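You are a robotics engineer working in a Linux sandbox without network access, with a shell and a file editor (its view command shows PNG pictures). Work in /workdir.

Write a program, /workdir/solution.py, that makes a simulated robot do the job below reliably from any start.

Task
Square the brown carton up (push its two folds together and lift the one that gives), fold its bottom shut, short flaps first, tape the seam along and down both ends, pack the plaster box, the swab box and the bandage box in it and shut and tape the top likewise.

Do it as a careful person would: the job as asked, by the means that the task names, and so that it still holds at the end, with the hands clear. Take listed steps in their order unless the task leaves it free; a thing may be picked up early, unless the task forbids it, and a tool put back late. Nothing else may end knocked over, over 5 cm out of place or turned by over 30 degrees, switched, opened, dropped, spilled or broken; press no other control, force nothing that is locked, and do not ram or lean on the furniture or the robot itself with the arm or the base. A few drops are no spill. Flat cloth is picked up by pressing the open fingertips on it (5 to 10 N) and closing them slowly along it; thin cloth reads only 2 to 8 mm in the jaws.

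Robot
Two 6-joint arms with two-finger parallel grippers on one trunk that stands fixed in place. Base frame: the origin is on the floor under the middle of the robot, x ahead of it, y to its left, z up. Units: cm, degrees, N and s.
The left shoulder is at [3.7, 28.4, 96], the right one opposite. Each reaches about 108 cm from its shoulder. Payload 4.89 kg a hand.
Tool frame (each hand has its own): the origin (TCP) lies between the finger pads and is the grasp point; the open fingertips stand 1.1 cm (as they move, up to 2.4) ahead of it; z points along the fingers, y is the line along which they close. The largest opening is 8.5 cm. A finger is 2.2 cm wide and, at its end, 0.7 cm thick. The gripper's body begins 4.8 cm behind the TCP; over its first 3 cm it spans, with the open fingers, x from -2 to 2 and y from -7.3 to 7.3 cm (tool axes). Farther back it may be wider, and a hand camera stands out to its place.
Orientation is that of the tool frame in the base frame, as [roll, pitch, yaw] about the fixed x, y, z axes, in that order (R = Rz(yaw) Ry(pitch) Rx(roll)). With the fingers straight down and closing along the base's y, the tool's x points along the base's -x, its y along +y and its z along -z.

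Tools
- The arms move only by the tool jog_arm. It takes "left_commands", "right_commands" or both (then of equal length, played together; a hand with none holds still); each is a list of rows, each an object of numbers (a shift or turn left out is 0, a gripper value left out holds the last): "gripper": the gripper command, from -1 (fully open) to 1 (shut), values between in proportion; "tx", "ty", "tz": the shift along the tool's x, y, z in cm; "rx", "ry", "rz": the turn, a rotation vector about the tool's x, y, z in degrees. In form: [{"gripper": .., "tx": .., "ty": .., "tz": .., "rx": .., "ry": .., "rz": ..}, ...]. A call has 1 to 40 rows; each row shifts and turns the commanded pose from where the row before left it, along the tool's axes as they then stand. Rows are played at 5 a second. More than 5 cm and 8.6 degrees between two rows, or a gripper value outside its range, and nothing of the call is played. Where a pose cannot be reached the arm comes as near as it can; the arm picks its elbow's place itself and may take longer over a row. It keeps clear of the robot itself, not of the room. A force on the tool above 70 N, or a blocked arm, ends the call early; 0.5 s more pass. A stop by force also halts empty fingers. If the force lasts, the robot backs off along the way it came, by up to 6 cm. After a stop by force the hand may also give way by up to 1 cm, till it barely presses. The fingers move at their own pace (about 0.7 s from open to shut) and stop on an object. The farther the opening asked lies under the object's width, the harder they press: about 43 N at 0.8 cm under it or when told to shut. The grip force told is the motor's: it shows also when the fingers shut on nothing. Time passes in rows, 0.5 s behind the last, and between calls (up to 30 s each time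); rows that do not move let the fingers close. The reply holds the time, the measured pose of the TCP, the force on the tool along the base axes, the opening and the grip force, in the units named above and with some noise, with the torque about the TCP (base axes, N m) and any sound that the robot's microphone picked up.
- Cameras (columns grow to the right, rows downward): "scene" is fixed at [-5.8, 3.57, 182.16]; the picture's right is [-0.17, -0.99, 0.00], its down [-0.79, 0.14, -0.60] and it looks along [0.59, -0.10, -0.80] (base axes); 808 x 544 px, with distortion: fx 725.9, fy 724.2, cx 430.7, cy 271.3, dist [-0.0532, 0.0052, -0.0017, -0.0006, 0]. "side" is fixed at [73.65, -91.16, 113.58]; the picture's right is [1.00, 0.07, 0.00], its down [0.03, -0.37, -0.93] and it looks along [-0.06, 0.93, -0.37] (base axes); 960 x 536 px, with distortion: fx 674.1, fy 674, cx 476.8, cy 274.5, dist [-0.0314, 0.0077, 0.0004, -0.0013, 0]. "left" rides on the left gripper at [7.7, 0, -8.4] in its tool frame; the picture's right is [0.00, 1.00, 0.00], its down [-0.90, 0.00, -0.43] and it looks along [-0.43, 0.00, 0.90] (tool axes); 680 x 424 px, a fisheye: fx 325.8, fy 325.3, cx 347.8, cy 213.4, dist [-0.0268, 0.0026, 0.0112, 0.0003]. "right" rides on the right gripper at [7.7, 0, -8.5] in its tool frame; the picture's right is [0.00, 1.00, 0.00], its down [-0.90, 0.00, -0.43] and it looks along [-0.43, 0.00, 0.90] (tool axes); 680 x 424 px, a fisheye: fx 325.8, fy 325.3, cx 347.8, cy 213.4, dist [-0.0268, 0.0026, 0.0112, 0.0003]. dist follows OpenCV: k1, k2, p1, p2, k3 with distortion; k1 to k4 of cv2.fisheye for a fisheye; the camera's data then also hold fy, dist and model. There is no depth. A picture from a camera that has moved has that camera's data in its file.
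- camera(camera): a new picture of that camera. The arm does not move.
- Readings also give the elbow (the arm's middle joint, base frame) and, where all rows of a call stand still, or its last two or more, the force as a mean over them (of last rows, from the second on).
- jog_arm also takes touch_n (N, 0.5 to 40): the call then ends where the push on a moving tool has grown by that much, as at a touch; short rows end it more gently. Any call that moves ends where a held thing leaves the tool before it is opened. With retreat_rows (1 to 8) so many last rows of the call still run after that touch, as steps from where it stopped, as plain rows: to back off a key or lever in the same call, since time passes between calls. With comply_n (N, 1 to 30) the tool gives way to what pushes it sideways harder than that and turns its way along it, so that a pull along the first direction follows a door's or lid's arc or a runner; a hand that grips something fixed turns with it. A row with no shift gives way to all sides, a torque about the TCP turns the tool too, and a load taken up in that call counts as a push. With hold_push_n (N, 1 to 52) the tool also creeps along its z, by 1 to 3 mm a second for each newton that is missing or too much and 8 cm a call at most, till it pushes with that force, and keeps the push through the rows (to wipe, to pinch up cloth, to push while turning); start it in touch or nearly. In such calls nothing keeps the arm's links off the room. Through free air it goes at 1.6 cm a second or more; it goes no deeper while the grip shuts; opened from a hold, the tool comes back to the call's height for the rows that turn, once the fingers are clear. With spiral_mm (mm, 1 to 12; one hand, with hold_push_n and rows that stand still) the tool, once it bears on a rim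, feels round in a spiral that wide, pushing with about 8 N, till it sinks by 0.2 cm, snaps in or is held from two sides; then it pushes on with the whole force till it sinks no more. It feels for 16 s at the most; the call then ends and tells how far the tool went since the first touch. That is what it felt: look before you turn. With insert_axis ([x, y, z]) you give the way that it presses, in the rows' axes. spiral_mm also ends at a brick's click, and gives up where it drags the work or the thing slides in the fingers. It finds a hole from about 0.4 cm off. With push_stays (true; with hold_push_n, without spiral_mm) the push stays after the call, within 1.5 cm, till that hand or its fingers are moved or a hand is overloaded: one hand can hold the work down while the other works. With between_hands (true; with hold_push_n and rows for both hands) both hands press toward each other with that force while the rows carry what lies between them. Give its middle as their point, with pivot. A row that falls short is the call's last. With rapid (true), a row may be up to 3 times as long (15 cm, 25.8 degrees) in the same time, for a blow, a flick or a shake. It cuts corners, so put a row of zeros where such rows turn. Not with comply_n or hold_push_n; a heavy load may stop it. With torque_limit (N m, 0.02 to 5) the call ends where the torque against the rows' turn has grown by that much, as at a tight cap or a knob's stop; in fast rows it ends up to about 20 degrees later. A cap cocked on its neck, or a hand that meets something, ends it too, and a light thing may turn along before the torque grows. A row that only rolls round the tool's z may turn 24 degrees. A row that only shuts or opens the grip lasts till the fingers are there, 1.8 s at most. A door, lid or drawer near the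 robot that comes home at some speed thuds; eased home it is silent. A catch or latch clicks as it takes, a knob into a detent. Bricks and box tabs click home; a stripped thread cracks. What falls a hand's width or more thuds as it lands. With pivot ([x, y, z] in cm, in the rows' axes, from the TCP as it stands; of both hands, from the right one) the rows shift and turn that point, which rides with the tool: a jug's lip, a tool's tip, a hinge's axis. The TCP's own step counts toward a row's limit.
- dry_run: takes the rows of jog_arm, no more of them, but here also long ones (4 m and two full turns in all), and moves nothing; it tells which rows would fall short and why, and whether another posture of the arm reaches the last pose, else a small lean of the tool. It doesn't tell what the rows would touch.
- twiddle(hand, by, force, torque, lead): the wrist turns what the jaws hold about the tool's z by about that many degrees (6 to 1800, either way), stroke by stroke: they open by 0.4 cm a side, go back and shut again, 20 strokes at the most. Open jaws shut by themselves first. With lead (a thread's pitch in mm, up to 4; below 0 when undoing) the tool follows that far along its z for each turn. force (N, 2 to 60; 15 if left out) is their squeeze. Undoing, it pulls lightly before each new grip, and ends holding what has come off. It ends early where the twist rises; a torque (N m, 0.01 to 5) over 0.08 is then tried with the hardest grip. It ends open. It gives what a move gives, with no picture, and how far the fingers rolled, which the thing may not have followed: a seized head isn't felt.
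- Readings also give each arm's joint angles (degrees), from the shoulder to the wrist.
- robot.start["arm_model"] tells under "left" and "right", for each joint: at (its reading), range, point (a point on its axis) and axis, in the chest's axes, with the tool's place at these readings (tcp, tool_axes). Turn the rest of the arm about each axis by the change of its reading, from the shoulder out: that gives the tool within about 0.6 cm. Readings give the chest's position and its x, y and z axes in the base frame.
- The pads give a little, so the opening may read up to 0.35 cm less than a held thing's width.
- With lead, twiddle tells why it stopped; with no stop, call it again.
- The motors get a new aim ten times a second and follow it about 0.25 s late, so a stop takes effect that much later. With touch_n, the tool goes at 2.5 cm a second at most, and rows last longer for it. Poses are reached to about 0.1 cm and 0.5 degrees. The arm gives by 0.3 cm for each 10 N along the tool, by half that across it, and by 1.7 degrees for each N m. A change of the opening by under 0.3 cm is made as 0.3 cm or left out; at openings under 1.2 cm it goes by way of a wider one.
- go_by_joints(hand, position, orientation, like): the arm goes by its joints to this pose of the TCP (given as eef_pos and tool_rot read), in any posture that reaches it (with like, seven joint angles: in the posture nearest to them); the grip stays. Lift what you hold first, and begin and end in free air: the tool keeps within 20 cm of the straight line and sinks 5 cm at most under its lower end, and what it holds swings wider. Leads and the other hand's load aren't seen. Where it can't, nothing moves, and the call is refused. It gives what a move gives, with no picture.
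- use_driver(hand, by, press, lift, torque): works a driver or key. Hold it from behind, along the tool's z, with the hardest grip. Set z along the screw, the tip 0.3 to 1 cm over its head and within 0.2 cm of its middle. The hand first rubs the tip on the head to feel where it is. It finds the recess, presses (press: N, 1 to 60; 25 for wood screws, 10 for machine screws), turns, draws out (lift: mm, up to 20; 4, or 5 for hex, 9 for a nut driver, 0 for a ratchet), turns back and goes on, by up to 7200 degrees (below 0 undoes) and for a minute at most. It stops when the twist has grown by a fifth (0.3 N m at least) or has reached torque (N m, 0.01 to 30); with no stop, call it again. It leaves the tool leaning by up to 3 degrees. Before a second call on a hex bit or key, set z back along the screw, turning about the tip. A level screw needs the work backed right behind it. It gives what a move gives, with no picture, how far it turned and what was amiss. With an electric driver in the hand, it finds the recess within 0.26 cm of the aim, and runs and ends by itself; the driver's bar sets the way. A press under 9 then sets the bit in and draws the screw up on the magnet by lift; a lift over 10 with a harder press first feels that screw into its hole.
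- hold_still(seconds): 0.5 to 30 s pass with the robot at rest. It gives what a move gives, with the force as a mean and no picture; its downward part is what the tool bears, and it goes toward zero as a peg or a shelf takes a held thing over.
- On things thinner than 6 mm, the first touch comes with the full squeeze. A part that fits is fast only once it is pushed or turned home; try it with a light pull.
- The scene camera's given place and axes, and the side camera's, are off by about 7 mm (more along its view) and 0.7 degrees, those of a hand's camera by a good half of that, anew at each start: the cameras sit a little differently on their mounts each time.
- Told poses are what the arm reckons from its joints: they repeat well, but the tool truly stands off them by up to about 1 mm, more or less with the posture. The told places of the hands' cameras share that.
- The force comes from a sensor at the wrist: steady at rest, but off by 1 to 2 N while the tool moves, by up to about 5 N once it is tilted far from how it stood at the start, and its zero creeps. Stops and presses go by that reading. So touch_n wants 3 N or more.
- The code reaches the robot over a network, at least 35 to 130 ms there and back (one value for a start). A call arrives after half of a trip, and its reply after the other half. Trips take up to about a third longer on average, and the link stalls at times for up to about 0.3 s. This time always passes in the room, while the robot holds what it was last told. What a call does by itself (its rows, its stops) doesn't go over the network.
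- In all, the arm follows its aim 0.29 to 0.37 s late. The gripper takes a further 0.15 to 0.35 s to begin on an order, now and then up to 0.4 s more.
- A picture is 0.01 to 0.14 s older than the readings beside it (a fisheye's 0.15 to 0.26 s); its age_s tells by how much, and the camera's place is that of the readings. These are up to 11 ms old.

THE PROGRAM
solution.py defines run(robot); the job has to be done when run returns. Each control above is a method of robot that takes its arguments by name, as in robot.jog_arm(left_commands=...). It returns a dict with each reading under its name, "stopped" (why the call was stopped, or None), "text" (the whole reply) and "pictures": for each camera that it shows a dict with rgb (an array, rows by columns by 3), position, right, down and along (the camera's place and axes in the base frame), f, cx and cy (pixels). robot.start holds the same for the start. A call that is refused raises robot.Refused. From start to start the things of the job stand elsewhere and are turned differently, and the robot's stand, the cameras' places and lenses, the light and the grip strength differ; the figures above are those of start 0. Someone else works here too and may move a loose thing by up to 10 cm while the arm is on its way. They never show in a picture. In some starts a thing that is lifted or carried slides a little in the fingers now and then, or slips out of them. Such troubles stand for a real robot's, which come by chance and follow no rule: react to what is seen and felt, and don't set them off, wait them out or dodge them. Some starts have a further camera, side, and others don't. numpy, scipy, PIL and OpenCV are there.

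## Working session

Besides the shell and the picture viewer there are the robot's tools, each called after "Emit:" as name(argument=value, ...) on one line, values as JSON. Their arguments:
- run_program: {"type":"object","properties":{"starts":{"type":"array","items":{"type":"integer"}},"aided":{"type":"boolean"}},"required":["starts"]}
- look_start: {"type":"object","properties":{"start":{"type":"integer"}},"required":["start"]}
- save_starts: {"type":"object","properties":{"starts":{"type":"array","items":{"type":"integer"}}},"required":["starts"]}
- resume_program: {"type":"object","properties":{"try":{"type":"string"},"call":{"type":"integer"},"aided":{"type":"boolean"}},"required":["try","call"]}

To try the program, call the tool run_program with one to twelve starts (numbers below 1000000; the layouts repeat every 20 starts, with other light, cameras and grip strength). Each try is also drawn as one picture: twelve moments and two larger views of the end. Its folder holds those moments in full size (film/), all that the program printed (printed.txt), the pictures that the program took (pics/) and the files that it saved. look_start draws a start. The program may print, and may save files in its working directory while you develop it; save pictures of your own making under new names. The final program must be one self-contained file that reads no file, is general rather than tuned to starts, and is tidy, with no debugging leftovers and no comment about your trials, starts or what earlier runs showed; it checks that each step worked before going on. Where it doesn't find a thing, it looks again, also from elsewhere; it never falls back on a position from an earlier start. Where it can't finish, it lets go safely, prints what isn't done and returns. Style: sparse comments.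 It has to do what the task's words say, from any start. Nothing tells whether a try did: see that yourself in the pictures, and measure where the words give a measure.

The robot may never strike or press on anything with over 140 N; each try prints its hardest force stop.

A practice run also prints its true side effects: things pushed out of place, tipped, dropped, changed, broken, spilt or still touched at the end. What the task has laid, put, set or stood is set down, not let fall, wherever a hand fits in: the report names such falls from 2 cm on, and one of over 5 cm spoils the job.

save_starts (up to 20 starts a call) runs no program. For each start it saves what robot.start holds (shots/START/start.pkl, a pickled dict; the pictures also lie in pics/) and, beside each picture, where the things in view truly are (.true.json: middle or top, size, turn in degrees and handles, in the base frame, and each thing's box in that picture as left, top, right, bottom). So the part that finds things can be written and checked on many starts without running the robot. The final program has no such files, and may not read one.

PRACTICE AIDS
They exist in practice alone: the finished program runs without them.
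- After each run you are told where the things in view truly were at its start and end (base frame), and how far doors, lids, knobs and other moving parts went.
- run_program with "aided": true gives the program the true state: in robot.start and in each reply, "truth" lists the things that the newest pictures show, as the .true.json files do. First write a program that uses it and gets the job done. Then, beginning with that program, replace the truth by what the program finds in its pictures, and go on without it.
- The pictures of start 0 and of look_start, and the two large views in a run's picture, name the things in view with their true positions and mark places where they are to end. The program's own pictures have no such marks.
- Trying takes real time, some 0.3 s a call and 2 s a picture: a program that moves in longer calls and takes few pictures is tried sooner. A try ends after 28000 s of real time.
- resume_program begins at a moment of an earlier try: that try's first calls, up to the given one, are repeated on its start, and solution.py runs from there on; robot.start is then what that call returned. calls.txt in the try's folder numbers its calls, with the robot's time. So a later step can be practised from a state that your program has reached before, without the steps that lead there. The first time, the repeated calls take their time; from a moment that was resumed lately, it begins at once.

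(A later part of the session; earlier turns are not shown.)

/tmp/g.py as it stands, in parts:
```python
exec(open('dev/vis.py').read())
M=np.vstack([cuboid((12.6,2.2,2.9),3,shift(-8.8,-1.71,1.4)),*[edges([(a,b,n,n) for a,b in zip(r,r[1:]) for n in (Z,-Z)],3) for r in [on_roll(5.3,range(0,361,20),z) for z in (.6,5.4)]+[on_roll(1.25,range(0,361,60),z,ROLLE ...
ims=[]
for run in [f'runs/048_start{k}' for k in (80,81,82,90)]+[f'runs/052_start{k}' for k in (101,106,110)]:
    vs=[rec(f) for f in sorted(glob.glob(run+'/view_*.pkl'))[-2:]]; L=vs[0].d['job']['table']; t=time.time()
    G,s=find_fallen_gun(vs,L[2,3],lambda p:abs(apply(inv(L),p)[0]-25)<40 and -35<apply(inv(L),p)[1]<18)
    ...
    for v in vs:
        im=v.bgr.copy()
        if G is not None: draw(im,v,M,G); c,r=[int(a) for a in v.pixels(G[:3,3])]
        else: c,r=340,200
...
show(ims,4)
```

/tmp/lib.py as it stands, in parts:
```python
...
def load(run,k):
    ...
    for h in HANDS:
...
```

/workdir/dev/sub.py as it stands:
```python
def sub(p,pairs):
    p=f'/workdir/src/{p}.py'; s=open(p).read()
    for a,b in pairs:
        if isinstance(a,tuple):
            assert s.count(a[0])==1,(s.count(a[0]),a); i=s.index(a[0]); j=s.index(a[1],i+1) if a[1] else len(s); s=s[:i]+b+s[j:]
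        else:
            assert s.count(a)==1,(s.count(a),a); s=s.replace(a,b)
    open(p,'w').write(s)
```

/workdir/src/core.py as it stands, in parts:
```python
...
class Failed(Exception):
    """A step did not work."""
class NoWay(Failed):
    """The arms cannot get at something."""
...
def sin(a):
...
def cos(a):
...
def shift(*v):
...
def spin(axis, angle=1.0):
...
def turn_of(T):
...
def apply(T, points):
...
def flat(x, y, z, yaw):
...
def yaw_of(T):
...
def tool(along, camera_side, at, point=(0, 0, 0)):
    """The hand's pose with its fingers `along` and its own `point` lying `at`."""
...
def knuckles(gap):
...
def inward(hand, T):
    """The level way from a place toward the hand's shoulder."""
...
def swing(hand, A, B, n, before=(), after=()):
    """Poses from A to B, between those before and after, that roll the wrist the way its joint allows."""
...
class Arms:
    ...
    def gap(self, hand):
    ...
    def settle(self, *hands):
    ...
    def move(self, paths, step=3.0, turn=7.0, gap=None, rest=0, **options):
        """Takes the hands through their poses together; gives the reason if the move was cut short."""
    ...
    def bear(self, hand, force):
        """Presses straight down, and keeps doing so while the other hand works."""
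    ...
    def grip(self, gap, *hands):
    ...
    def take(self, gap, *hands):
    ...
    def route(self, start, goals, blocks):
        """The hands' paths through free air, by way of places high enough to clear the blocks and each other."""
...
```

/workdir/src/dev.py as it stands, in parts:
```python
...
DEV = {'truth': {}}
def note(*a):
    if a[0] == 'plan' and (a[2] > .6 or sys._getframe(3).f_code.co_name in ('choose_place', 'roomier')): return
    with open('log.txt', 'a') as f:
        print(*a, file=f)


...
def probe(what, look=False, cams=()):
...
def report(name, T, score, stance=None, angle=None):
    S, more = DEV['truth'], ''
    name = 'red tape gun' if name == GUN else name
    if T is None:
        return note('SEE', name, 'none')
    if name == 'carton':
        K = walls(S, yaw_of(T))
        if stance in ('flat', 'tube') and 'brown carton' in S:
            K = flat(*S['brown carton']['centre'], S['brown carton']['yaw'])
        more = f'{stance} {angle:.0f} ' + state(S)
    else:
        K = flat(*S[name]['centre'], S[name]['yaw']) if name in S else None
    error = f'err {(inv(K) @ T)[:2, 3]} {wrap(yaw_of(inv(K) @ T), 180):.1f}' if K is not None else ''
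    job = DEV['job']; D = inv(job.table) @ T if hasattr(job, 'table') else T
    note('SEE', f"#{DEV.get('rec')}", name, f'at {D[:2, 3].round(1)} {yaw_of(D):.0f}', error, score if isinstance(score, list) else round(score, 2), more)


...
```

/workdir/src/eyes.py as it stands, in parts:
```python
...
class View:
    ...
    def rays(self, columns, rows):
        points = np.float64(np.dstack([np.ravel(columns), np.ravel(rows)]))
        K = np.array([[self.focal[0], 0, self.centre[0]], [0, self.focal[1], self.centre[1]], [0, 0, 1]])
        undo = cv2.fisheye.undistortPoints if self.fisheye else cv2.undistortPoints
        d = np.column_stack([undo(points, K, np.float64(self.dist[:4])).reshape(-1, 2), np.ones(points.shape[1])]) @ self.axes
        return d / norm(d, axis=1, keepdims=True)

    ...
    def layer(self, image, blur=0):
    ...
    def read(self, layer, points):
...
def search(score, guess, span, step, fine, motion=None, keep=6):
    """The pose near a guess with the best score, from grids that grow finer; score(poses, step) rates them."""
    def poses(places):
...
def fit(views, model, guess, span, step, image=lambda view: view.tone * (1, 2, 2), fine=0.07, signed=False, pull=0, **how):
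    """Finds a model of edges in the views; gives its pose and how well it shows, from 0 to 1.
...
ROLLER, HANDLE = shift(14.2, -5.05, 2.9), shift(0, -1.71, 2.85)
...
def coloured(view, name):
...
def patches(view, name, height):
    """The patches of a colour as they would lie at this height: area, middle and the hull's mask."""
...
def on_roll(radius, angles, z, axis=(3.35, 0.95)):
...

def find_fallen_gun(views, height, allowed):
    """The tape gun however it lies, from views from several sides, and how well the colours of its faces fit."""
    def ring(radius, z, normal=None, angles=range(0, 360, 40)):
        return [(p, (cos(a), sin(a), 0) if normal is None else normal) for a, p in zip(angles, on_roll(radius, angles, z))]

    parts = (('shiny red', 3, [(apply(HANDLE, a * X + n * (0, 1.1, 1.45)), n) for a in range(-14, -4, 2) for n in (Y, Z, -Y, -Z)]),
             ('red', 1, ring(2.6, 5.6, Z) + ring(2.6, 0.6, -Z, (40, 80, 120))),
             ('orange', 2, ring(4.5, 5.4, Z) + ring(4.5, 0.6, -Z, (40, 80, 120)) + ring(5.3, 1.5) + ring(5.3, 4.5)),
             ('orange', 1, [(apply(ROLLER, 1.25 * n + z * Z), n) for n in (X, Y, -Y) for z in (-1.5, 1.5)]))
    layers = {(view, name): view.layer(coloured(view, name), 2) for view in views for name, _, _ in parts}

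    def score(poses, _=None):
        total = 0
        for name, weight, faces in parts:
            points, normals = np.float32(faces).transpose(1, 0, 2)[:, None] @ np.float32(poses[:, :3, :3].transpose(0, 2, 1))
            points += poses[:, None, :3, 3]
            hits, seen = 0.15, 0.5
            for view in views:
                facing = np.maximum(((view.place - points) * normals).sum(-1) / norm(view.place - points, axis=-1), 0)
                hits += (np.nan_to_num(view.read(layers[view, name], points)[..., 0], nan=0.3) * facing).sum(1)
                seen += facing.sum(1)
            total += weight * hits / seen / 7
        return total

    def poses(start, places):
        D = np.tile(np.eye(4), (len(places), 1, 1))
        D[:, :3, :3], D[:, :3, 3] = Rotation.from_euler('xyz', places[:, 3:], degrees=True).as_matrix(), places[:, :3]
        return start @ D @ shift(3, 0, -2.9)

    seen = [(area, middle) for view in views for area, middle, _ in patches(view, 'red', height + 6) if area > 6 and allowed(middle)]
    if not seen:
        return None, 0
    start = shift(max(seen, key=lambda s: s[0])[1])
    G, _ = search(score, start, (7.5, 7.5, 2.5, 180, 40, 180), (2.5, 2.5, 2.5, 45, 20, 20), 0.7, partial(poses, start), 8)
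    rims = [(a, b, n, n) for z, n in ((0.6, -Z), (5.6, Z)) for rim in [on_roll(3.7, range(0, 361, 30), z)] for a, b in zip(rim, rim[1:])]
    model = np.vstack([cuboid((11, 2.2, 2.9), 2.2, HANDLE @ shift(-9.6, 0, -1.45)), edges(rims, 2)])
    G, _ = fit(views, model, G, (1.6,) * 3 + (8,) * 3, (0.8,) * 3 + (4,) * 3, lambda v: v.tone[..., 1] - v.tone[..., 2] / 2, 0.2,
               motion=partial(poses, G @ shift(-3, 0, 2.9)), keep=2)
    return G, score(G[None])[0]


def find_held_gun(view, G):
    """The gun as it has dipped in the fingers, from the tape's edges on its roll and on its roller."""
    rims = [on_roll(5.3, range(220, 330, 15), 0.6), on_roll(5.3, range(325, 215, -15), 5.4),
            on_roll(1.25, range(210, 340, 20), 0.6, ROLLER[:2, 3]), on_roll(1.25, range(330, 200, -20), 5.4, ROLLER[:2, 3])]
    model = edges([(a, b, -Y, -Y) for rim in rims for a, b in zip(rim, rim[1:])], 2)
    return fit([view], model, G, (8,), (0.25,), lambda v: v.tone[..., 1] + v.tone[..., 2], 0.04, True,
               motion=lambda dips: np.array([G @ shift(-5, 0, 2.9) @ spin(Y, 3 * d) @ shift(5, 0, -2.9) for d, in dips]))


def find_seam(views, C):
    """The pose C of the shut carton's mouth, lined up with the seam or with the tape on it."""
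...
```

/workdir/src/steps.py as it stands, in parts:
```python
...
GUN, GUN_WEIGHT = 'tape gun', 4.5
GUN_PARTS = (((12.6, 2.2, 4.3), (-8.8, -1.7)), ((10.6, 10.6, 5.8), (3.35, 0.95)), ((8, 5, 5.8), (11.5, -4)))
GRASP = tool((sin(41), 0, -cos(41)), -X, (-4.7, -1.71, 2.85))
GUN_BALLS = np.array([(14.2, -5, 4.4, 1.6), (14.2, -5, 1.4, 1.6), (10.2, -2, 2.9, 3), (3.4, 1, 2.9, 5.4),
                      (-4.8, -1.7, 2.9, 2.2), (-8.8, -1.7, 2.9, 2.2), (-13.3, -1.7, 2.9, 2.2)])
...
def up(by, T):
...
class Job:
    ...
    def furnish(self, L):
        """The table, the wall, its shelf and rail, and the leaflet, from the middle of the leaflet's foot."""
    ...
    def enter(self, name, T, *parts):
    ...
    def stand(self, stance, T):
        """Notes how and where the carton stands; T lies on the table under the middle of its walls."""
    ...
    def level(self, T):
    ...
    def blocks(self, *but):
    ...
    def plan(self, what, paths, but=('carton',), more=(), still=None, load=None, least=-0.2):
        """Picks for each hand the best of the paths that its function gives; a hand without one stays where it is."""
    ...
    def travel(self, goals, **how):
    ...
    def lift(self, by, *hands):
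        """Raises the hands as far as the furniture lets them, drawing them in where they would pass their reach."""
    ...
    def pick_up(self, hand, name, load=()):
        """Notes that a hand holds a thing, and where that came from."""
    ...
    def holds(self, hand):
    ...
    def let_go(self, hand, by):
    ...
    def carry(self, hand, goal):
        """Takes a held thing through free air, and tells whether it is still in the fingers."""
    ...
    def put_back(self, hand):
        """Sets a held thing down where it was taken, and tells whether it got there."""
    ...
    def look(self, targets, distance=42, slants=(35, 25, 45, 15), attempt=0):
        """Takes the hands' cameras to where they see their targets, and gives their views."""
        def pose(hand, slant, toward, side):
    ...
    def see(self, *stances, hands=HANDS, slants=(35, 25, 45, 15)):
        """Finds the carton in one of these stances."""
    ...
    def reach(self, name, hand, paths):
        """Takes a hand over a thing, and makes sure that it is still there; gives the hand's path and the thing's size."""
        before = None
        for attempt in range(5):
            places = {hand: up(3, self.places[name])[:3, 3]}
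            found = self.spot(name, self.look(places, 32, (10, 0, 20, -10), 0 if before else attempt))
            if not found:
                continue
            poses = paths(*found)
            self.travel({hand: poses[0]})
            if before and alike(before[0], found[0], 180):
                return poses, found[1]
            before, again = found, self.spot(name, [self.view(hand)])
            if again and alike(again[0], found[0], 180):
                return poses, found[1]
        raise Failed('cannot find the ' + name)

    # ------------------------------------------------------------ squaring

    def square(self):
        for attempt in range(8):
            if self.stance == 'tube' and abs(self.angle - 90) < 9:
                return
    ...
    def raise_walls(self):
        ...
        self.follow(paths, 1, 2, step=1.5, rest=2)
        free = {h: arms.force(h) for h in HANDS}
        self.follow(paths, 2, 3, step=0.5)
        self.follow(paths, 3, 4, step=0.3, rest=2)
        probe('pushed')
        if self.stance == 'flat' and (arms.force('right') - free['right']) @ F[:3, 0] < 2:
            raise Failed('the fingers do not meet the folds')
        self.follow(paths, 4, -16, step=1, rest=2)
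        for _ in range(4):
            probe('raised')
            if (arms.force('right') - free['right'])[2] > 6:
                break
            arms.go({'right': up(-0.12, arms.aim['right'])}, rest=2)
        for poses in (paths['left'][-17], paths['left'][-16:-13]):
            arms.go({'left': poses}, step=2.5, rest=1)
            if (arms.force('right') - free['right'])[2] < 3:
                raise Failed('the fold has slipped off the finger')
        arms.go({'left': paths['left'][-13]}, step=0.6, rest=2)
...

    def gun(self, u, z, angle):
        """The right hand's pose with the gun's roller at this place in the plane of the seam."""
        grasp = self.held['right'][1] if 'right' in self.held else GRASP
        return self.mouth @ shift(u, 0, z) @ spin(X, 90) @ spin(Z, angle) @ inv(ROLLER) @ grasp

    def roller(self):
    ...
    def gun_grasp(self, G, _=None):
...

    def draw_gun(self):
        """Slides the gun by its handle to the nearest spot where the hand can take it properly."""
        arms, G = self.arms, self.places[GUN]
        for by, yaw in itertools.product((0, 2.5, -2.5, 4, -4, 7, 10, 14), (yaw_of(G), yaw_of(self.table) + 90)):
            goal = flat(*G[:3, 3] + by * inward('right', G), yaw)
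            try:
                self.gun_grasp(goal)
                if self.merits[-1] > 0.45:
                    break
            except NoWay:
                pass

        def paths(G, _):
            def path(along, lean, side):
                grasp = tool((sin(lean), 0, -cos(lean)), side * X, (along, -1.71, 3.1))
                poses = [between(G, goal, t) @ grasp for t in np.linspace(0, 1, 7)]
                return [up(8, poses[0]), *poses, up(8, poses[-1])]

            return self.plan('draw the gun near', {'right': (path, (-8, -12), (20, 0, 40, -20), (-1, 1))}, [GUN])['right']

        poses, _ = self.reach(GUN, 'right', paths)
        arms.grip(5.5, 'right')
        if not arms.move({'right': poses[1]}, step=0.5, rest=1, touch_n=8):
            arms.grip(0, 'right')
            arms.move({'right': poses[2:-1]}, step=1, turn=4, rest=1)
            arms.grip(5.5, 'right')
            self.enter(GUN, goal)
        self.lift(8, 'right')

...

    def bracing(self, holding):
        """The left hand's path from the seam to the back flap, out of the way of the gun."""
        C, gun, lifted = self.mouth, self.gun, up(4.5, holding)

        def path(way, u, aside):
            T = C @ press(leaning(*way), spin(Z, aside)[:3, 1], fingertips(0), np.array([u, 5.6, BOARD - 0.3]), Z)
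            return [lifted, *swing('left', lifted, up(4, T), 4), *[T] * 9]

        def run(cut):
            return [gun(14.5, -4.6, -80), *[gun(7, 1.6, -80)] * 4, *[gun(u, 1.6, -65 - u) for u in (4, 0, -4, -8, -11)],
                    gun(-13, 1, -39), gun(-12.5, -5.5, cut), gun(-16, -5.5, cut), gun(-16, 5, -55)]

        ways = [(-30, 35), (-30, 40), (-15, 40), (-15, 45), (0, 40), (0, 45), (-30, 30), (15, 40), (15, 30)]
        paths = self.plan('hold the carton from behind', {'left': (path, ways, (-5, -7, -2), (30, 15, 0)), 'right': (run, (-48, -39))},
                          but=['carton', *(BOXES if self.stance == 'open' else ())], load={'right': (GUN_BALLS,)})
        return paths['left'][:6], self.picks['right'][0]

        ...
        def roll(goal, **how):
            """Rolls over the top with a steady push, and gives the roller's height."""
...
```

View /workdir/v/a.png

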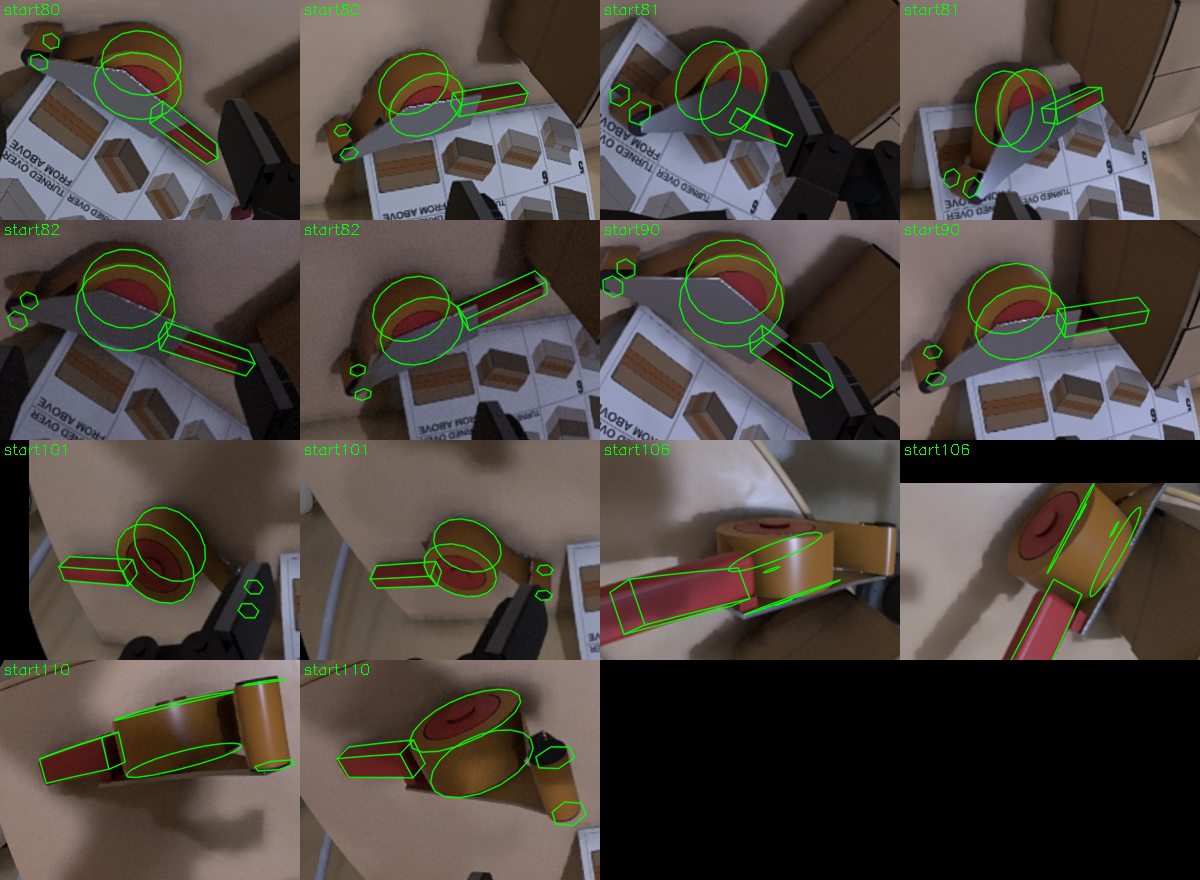

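```bash
cd /workdir && cat > /tmp/e.py <<'E'
exec(open('dev/sub.py').read())
sub('eyes',[(("def find_fallen_gun(","def find_held_gun"),'''def find_fallen_gun(views, height, allowed):
    """The tape gun however it lies, from views from several sides, and how well the colours of its faces fit."""
    def ring(radius, z, normal=None, angles=range(0, 360, 40)):
        return [(p, (cos(a), sin(a), 0) if normal is None else normal) for a, p in zip(angles, on_roll(radius, angles, z))]

    def handle(*offsets):
        return [(apply(HANDLE, (a, y, z)), n) for a in (-14.3, -11, -8, -5) for y, z, n in offsets]

    parts = (('shiny red', 0.45, handle((1.1, 0, Y), (-1.1, 0, -Y), (0, 1.45, Z), (0, -1.45, -Z))),
             ('shiny red', -0.3, handle(*[(2.2 * cos(a), 2.5 * sin(a), (0, -sin(a), cos(a))) for a in range(0, 360, 60)])),
             ('red', 0.2, ring(2.9, 5.6, Z) + ring(2.9, 0.6, -Z, (50, 90, 130))),
             ('orange', 0.35, ring(4.5, 5.4, Z) + ring(4.5, 0.6, -Z, (50, 90, 130)) + ring(5.3, 1.2) + ring(5.3, 4.8)),
             ('orange', 0.15, [(apply(ROLLER, 1.25 * n + z * Z), n) for n in (X, Y, -Y) for z in (-1.5, 1.5)]))
    layers = {(view, name): view.layer(coloured(view, name), 2) for view in views for name, _, _ in parts}

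    def score(poses, _):
        total = 0
        for name, weight, faces in parts:
            points, normals = np.float32(faces).transpose(1, 0, 2)[:, None] @ np.float32(poses[:, :3, :3].transpose(0, 2, 1))
            points += poses[:, None, :3, 3]
            hits, seen = 0.15, 0.5
            for view in views:
                facing = np.maximum(((view.place - points) * normals).sum(-1) / norm(view.place - points, axis=-1), 0)
                hits += (np.nan_to_num(view.read(layers[view, name], points)[..., 0], nan=0.3) * facing).sum(1)
                seen += facing.sum(1)
            total += weight * hits / seen
        return total

    def motion(places):
        G = np.tile(np.eye(4), (len(places), 1, 1))
        G[:, :3, :3] = Rotation.from_euler('xyz', places[:, 3:] + (0, 20, 0), degrees=True).as_matrix()
        G[:, :3, 3] = middle + places[:, :3]
        return G @ shift(3, 0, -2.9)

    seen = [(area, middle) for view in views for area, middle, _ in patches(view, 'red', height + 6) if area > 6 and allowed(middle)]
    if not seen:
        return None, 0
    middle = max(seen, key=lambda s: s[0])[1]
    return search(score, None, (8, 8, 2, 180, 30, 180), (2, 2, 2, 45, 30, 20), 0.25, motion, 16)


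''')])
E
python3 /tmp/e.py; python3 /tmp/g.py | sed 's/np.float64//g' | cut -c1-200
```

```text
[(0.33), (0.33)] runs/048_start80 0.9 (array([ 8.96, -3.95,  4.53]), array([-180.,   -2.,    0.])) 8.6
[0, (0.33)] runs/048_start81 0.68 (array([ 4.32, -3.02,  7.19]), array([-152.,   -2.,   20.])) 8.8
[(0.33), (0.42)] runs/048_start82 0.84 (array([14.67, -4.24,  5.03]), array([180.,  -2.,  15.])) 9.2
[0, (0.18)] runs/048_start90 0.73 (array([12.92, -7.33,  7.11]), array([-174.,    5.,    5.])) 9.0
[(1.0), (1.0)] runs/052_start101 0.92 (array([40.2 , -0.51, -1.46]), array([  0.,   1., 174.])) 8.9
[(0.17), (0.34)] runs/052_start106 0.88 (array([ 14.68, -21.34,   3.91]), array([  67.,   42., -138.])) 8.9
[0, (0.33)] runs/052_start110 0.89 (array([ 33.32, -16.74,   4.65]), array([ -90.,  -17., -175.])) 8.8
```

View /workdir/v/a.png

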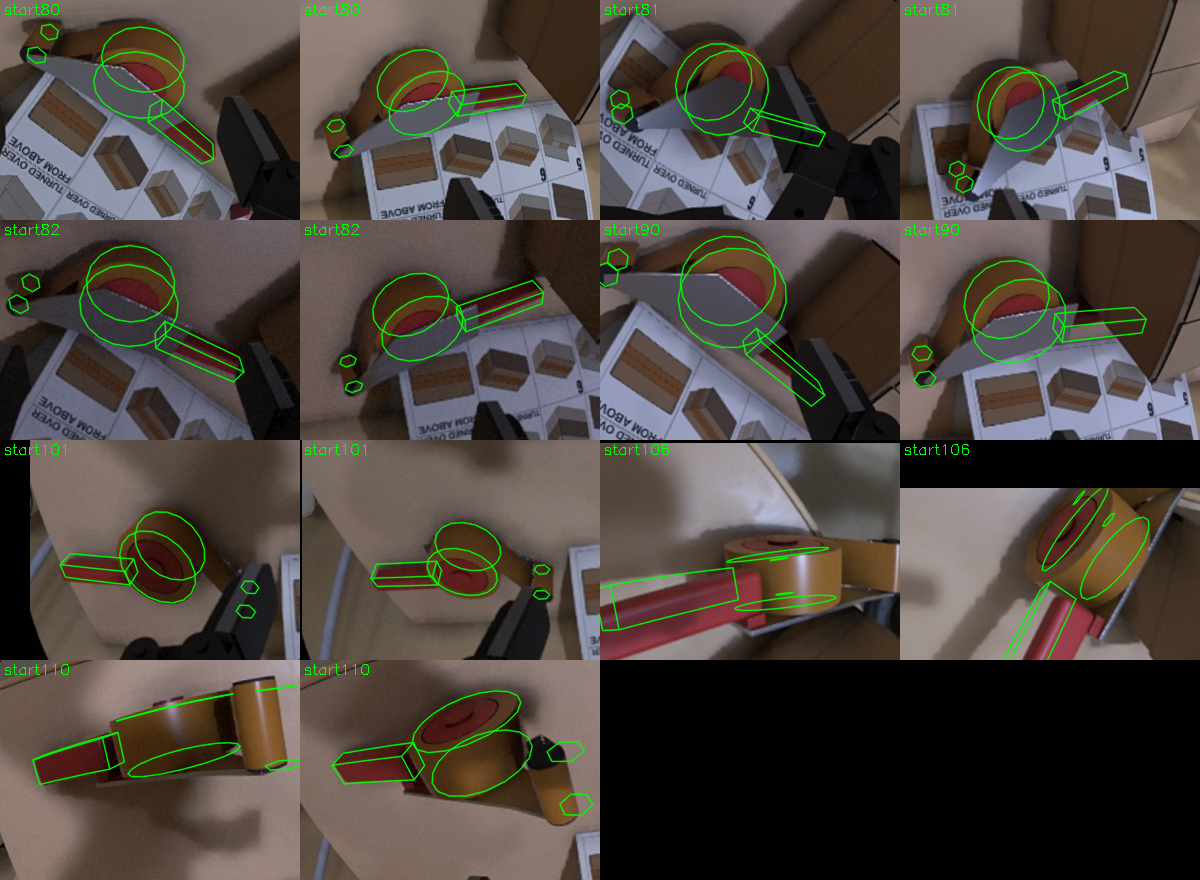

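```bash
cd /workdir && cat > /tmp/e.py <<'E'
exec(open('dev/sub.py').read())
sub('eyes',[("handle(*[(2.2 * cos(a), 2.5 * sin(a), (0, -sin(a), cos(a))) for a in range(0, 360, 60)])","handle(*[(2.2 * cos(a), 2.5 * sin(a), (0, -s * sin(a), s * cos(a)))\n                                         for a in range(0, 360, 90) for s in (-1, 1)])")])
sub('steps',[("GRASP = tool((sin(41), 0, -cos(41)), -X, (-4.7, -1.71, 2.85))","GRASP = HANDLE @ tool((sin(41), 0, -cos(41)), -X, -4.7 * X)"),
(("    def draw_gun(self):","    def bracing"),'''    def trace_gun(self):
        """Looks from several sides for the gun where it has fallen."""
        for attempt in range(3):
            target = up(4, self.level(self.places[GUN]))[:3, 3]
            views = [self.look({'right': target}, 32 + 6 * attempt, slants, k)[0]
                     for k, slants in enumerate(((0, 10, -10), (-20, -10, 0), (40, 30, 20)))]
            G, score = find_fallen_gun(views, self.table[2, 3], self.on_table)
            report('fallen', G, score)
            if score > 0.5:
                self.enter(GUN, G, *GUN_PARTS)
                if score > 0.8 or attempt and norm(G[:3, 3] - target) < 8:
                    return
        raise Failed('cannot find the tape gun')

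    def shifting(self):
        """The right hand's path that brings the gun as near as it can to lying on its plate within easy reach."""
        G = self.places[GUN]
        home = self.homes.get(GUN, G)
        for by, yaw in itertools.product((0, 2.5, -2.5, 4, -4, 7, 10, 14), (yaw_of(home), yaw_of(self.table) + 90)):
            goal = self.level(flat(*home[:3, 3] + by * inward('right', home), yaw))
            try:
                self.gun_grasp(goal)
                if self.merits[-1] > 0.45:
                    break
            except NoWay:
                pass
        self.homes[GUN] = goal
        corners = [(x + i * a / 2, y + j * b / 2, k * c) for (a, b, c), (x, y) in GUN_PARTS
                   for i, j, k in itertools.product((-1, 1), (-1, 1), (0, 1))]

        def path(turn, roll, along, lean, side):
            grasp = HANDLE @ spin(X, roll[0]) @ tool((sin(lean), 0, -cos(lean)), side * X, along * X)
            tilt = spin(Z, turn) @ shift(0, 0, 2.9) @ spin(X, roll[1]) @ shift(0, 0, -2.9)
            start, end = G @ grasp, goal @ up(-apply(tilt, corners)[:, 2].min(), tilt) @ grasp
            return [start @ shift(0, 0, -8), start, *swing('right', up(4, start), up(4, end), 5), end]

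        # The side of the handle that the hand comes from, and the tilt from which the gun is left to settle.
        rolls = [roll for roll in ((0, 0), (90, -35), (-90, 35), (180, -105), (-180, 105)) if (G @ spin(X, roll[0]))[2, 2] > 0.35]
        body = [(T, half, slice(2)) for T, half, _ in self.loose[GUN][1:]]
        for least, turn in itertools.product((0.3, -0.1), sorted(range(-150, 181, 30), key=abs) if rolls else ()):
            try:
                choices = (partial(path, turn), rolls, (-7, -9.5, -12.5), (20, 0, 40, -20, 60, -40), (-1, 1))
                return self.plan('shift the gun', {'right': choices}, [GUN], body, load={'right': (knuckles(6),)}, least=least)['right']
            except NoWay:
                pass
        raise NoWay('cannot get at the tape gun')

    def shift_gun(self):
        arms, (over, start, *_, end) = self.arms, self.shifting()
        self.travel({'right': over}, gap=6)
        arms.move({'right': start}, step=0.5, rest=1, touch_n=8)
        arms.take(0, 'right')
        self.lift(3, 'right')
        probe('gun lifted')
        if 1.7 < arms.gap('right') < 3.6:
            balls = GUN_BALLS.copy()
            balls[:, :3] = apply(inv(start) @ self.places[GUN] @ GRASP, balls[:, :3])
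            self.pick_up('right', GUN, (balls,))
            if self.carry('right', up(3, end)):
                arms.move({'right': up(-4, end)}, step=0.4, touch_n=8)
                probe('gun shifted')
                self.enter(GUN, self.homes[GUN])
        self.let_go('right', 3.3)
        arms.settle('right')
        arms.move({'right': arms.aim['right'] @ shift(0, 0, -4)}, step=1)
        self.lift(6, 'right')

    def take_gun(self):
        arms = self.arms
        for _ in range(8):
            try:
                path, _ = self.reach(GUN, 'right', self.gun_grasp)
            except Failed as trouble:
                if not isinstance(trouble, NoWay):
                    self.trace_gun()
                self.shift_gun()
                continue
            arms.grip(5.5, 'right')
            if not arms.move({'right': path[1:]}, step=0.5, rest=1, touch_n=8):
                arms.take(0, 'right')
                if 1.7 < arms.gap('right') < 2.7:
                    self.pick_up('right', GUN, (GUN_BALLS,))
                    self.lift(5, 'right')
                    probe('gun')
                    if self.holds('right'):
                        return
                self.let_go('right', 3.3)
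            self.lift(8, 'right')
        raise Failed('cannot take the tape gun')

    def bring_gun(self):
        """Takes the gun to the right end of the seam, and tells whether it is seen to lie well in the fingers."""
        if not self.carry('right', self.gun(14.5, 3, -80)):
            return False
        view, hand = self.view('left'), self.arms.pose('right')
        G, score = find_held_gun(view, hand @ inv(GRASP))
        note('HELD', turn_of(inv(hand @ inv(GRASP)) @ G)[1].round(1), round(score, 2))
        if score > 0.35:
            self.held['right'] = GUN, inv(G) @ hand, self.held['right'][2]
        probe('gun ready', cams=['left'])
        return score > 0.35

    def return_gun(self):
        for _ in range(3):
            if self.put_back('right'):
                return
            self.take_gun()

'''),
(("        for _ in range(4):\n            self.stand(self.stance, self.level(find_seam","    def gun(self"),'''        for attempt in range(5):
            self.stand(self.stance, self.level(find_seam(self.see(self.stance, hands=['right']), self.mouth)))
            report('carton', self.places['carton'], 0, 'seam', 0)
            self.take_gun()
            if (self.bring_gun() or attempt > 1) and self.holds('right'):
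                break
            self.put_back('right')
            arms.bear('left', 20)
        else:
            raise Failed('cannot hold the tape gun')
        if not self.attempt(self.lay_tape):
            self.lift(np.clip(5 - self.roller()[2], 0, 10), 'right')
        u, _, z = self.roller()
        if u < 5:
            arms.move({'right': [self.gun(max(u, -10), z, -55), self.gun(10, z, -80)]})
        self.attempt(self.return_gun)
        self.lift(6, 'left')

''')])
E
python3 /tmp/e.py; python3 /tmp/g.py | sed 's/np.float64//g' | cut -c1-200; grep -n "def put_back" -A18 src/steps.py
```

```text
[(0.33), (0.33)] runs/048_start80 0.83 (array([ 8.96, -3.95,  4.53]), array([180.,  -2.,   0.])) 9.4
[0, (0.33)] runs/048_start81 0.67 (array([ 3.31, -2.15,  5.36]), array([-135.,  -17.,   -5.])) 9.2
[(0.33), (0.42)] runs/048_start82 0.77 (array([14.96, -4.37,  5.4 ]), array([-169.,   -6.,   17.])) 9.3
[0, (0.18)] runs/048_start90 0.72 (array([12.18, -6.54,  5.33]), array([180.,   1.,   6.])) 9.1
[(1.0), (1.0)] runs/052_start101 0.83 (array([39.66, -0.8 , -0.71]), array([  0.,   1., 176.])) 9.0
[(0.17), (0.34)] runs/052_start106 0.87 (array([ 15.53, -20.77,   7.16]), array([  62.,   35., -128.])) 9.2
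[0, (0.33)] runs/052_start110 0.88 (array([ 34.3 , -16.06,   4.86]), array([-101.,  -21., -175.])) 9.3
143:    def put_back(self, hand):
144-        """Sets a held thing down where it was taken, and tells whether it got there."""
145-        arms, (name, grasp, _) = self.arms, self.held[hand]
146-        T = self.homes[name] @ grasp
147-        if self.holds(hand) and self.carry(hand, up(5, T)):
148-            arms.move({hand: up(1.2, T)}, step=2, rest=1) or arms.move({hand: up(-0.4, T)}, step=0.2, touch_n=5)
149-        there = self.holds(hand)
150-        probe(f'{name} down')
151-        self.let_go(hand, 3.3)
152-        if there:
153-            self.enter(name, self.homes[name])
154-        arms.settle(hand)
155-        clear = up(0.5, arms.aim[hand] @ shift(0, 0, -1.5))
156-        arms.move({hand: [clear, up(7.5, clear)]})
157-        return there
158-
159-    def choose_place(self):
160-        """The spot near the table's front edge where the arms get best at the carton in all the steps to come."""
161-        rated, F, start = [], self.places['carton'], self.stance
```

```bash
cd /workdir && cat > /tmp/e.py <<'E'
exec(open('dev/sub.py').read())
sub('steps',[(("    def return_gun(self):","    def bracing"),""),
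("        self.attempt(self.return_gun)\n","""        for _ in range(4):
            if self.put_back('right') or not self.attempt(self.take_gun):
                break
        if self.held:
            raise Failed('cannot put the tape gun down')
""")])
E
python3 /tmp/e.py; cat > src/t8.py <<'E'


plain_carry, plain_bring = Job.carry, Job.bring_gun


def bring_gun(job):
    arms, hand = job.arms, 'right'
    n = DEV['drops'] = DEV.get('drops', 0) + 1
    note('GOT IT', n, arms.last['time'])
    if n > 3:
        raise SystemExit
    rng = np.random.default_rng(int(abs(arms.robot.start['pictures']['scene']['position'][0]) * 100 + .5) + 1000 * n)
    k = int(rng.integers(3, 16))
    arms.settle(hand)
    path = arms.route(arms.aim, {hand: job.gun(14.5, 3, -80)}, job.blocks())[1][hand]
    arms.move({hand: path[:k]}, step=4, turn=8.3)
    G = arms.pose(hand) @ inv(GRASP)
    arms.move({hand: path[k]}, gap=2.9, rest=6)
    arms.grip(0, hand)
    note('DROP k', k, 'tilt', round(np.degrees(np.arccos(G[2, 2]))), 'from', apply(inv(job.table), G[:3, 3]).round(), arms.gap(hand))
    job.places[GUN] = job.level(shift(arms.aim[hand][:3, 3]))
    return False


Job.bring_gun = bring_gun
first_run = run


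def run(robot):
    try:
        first_run(robot)
    except SystemExit:
        pass
E
python3 - <<'E'
p='/workdir/src/dev.py'; s=open(p).read()
s=s.replace("""    if name == 'carton':
        K = walls""","""    if name == 'fallen':
        D = inv(DEV['job'].table) @ T
        return note('SEE', f"#{DEV.get('rec')} fallen", D[:3, 3].round(1), Rotation.from_matrix(D[:3, :3]).as_euler('xyz', degrees=True).round(), round(float(score), 2))
    if name == 'carton':
        K = walls""")
s=s.replace("sys._getframe(3).f_code.co_name in ('choose_place', 'roomier')): return","sys._getframe(3).f_code.co_name in ('choose_place', 'roomier', 'shifting')) or a[0] == 'plan' and a[1] == 'shift the gun' and a[2] < -.1: return")
s=s.replace("if a[0] == 'plan' and (a[2] > .6 or","if a[0] == 'plan' and (a[2] > .6 and a[1] != 'shift the gun' or")
open(p,'w').write(s)
E
cat > /tmp/w.py <<'E'
exec(open('/tmp/lib.py').read())
import time
note=lambda *a: print('   ',*a) if a[0]=='plan' and a[1]=='shift the gun' and a[2]>-.1 else None
for run,p,e in (('048_start80',(8.96,-3.95,4.53),(180,-2,0)),('048_start81',(3.3,-2.15,5.4),(-135,-17,-5)),('048_start82',(15,-4.4,5.4),(180,-3,17)),('048_start90',(12.2,-6.5,5.3),(180,1,6)),('052_start101',(39.7,-.8,0),(0,0,176)),('052_start106',(14.5,-21,5),(80,40,-128)),('052_start110',(33.3,-16.7,4.8),(-90,-20,-175)),('055_start235',(35.5,-17.9,0),(0,0,162))):
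    k=int(sorted(glob.glob(f'runs/{run}/view_*.pkl'))[-1][-7:-4]); job,d=load(run,k); job.furnish(job.table)
    G=shift(*p); G[:3,:3]=Rotation.from_euler('xyz',e,degrees=True).as_matrix(); job.enter(GUN,job.table@G,*GUN_PARTS); job.held={}; job.arms.load['right']=()
    print(run); t=time.time()
    try: P=job.shifting(); E=inv(job.table)@P[-1]@inv(P[1])@job.places[GUN]; print('    ->',E[:3,3].round(1),Rotation.from_matrix(E[:3,:3]).as_euler('xyz',degrees=True).round(),round(time.time()-t,1))
    except NoWay as e: print('    NOWAY',max(job.merits[-12:]))
E
python3 /tmp/w.py; timeout 500 python3 dev/sim.py 3 9 | cut -c1-600
```

```text
048_start80
    NOWAY -0.5356912129737381
048_start81
    NOWAY -1.9669494891253159
048_start82
    plan shift the gun -0.02 {'right': ((-180, 105), -12.5, -20, 1), 'left': None}
    plan shift the gun 0.4 {'right': ((180, -105), -9.5, -20, 1), 'left': None}
    -> [ 34.3 -12.4   7.5] [-105.    0.   30.] 0.3
048_start90
    NOWAY -0.6267681191669912
052_start101
    NOWAY -1.1714951848262463
052_start106
    plan shift the gun 0.31 {'right': ((-90, 35), -12.5, 40, -1), 'left': None}
    -> [30.9 -4.3  3.7] [35. -0. 82.] 0.0
052_start110
    plan shift the gun 0.52 {'right': ((90, -35), -7, -20, -1), 'left': None}
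    -> [ 33.8 -12.1   3.6] [-35.   0.  30.] 0.2
055_start235
    NOWAY -1.3882914866351446
3 rows 2176 ease 1.28 0.25 room 0.9 -0.1 apart 3.6 | ROOM [ 6.4 -2.1] 0.46 | ROOM None 0.66 | PLACE 0.16 [ -8.  -14.4] 48 | route -0.84 | take the gun -0.77  | take the gun -0.77  | take the gun -0.28  | take the gun -2.03  | take the gun -1.44  | take the gun 0.38  | route -0.35 | hold the carton from behind 0.33  | route -0.26 | turn the carton over 0.29  | route -0.8 | hold the carton from behind 0.33  | route -0.56
9 rows 2184 ease 0.52 0.56 room 2.9 2.0 apart 3.3 | ROOM [-6.4 -1.9] 0.74 | ROOM None 0.94 | PLACE 0.4 [ -8.  -20.1] 0 | take the gun -0.26  | take the gun -0.26  | take the gun -0.56 
```

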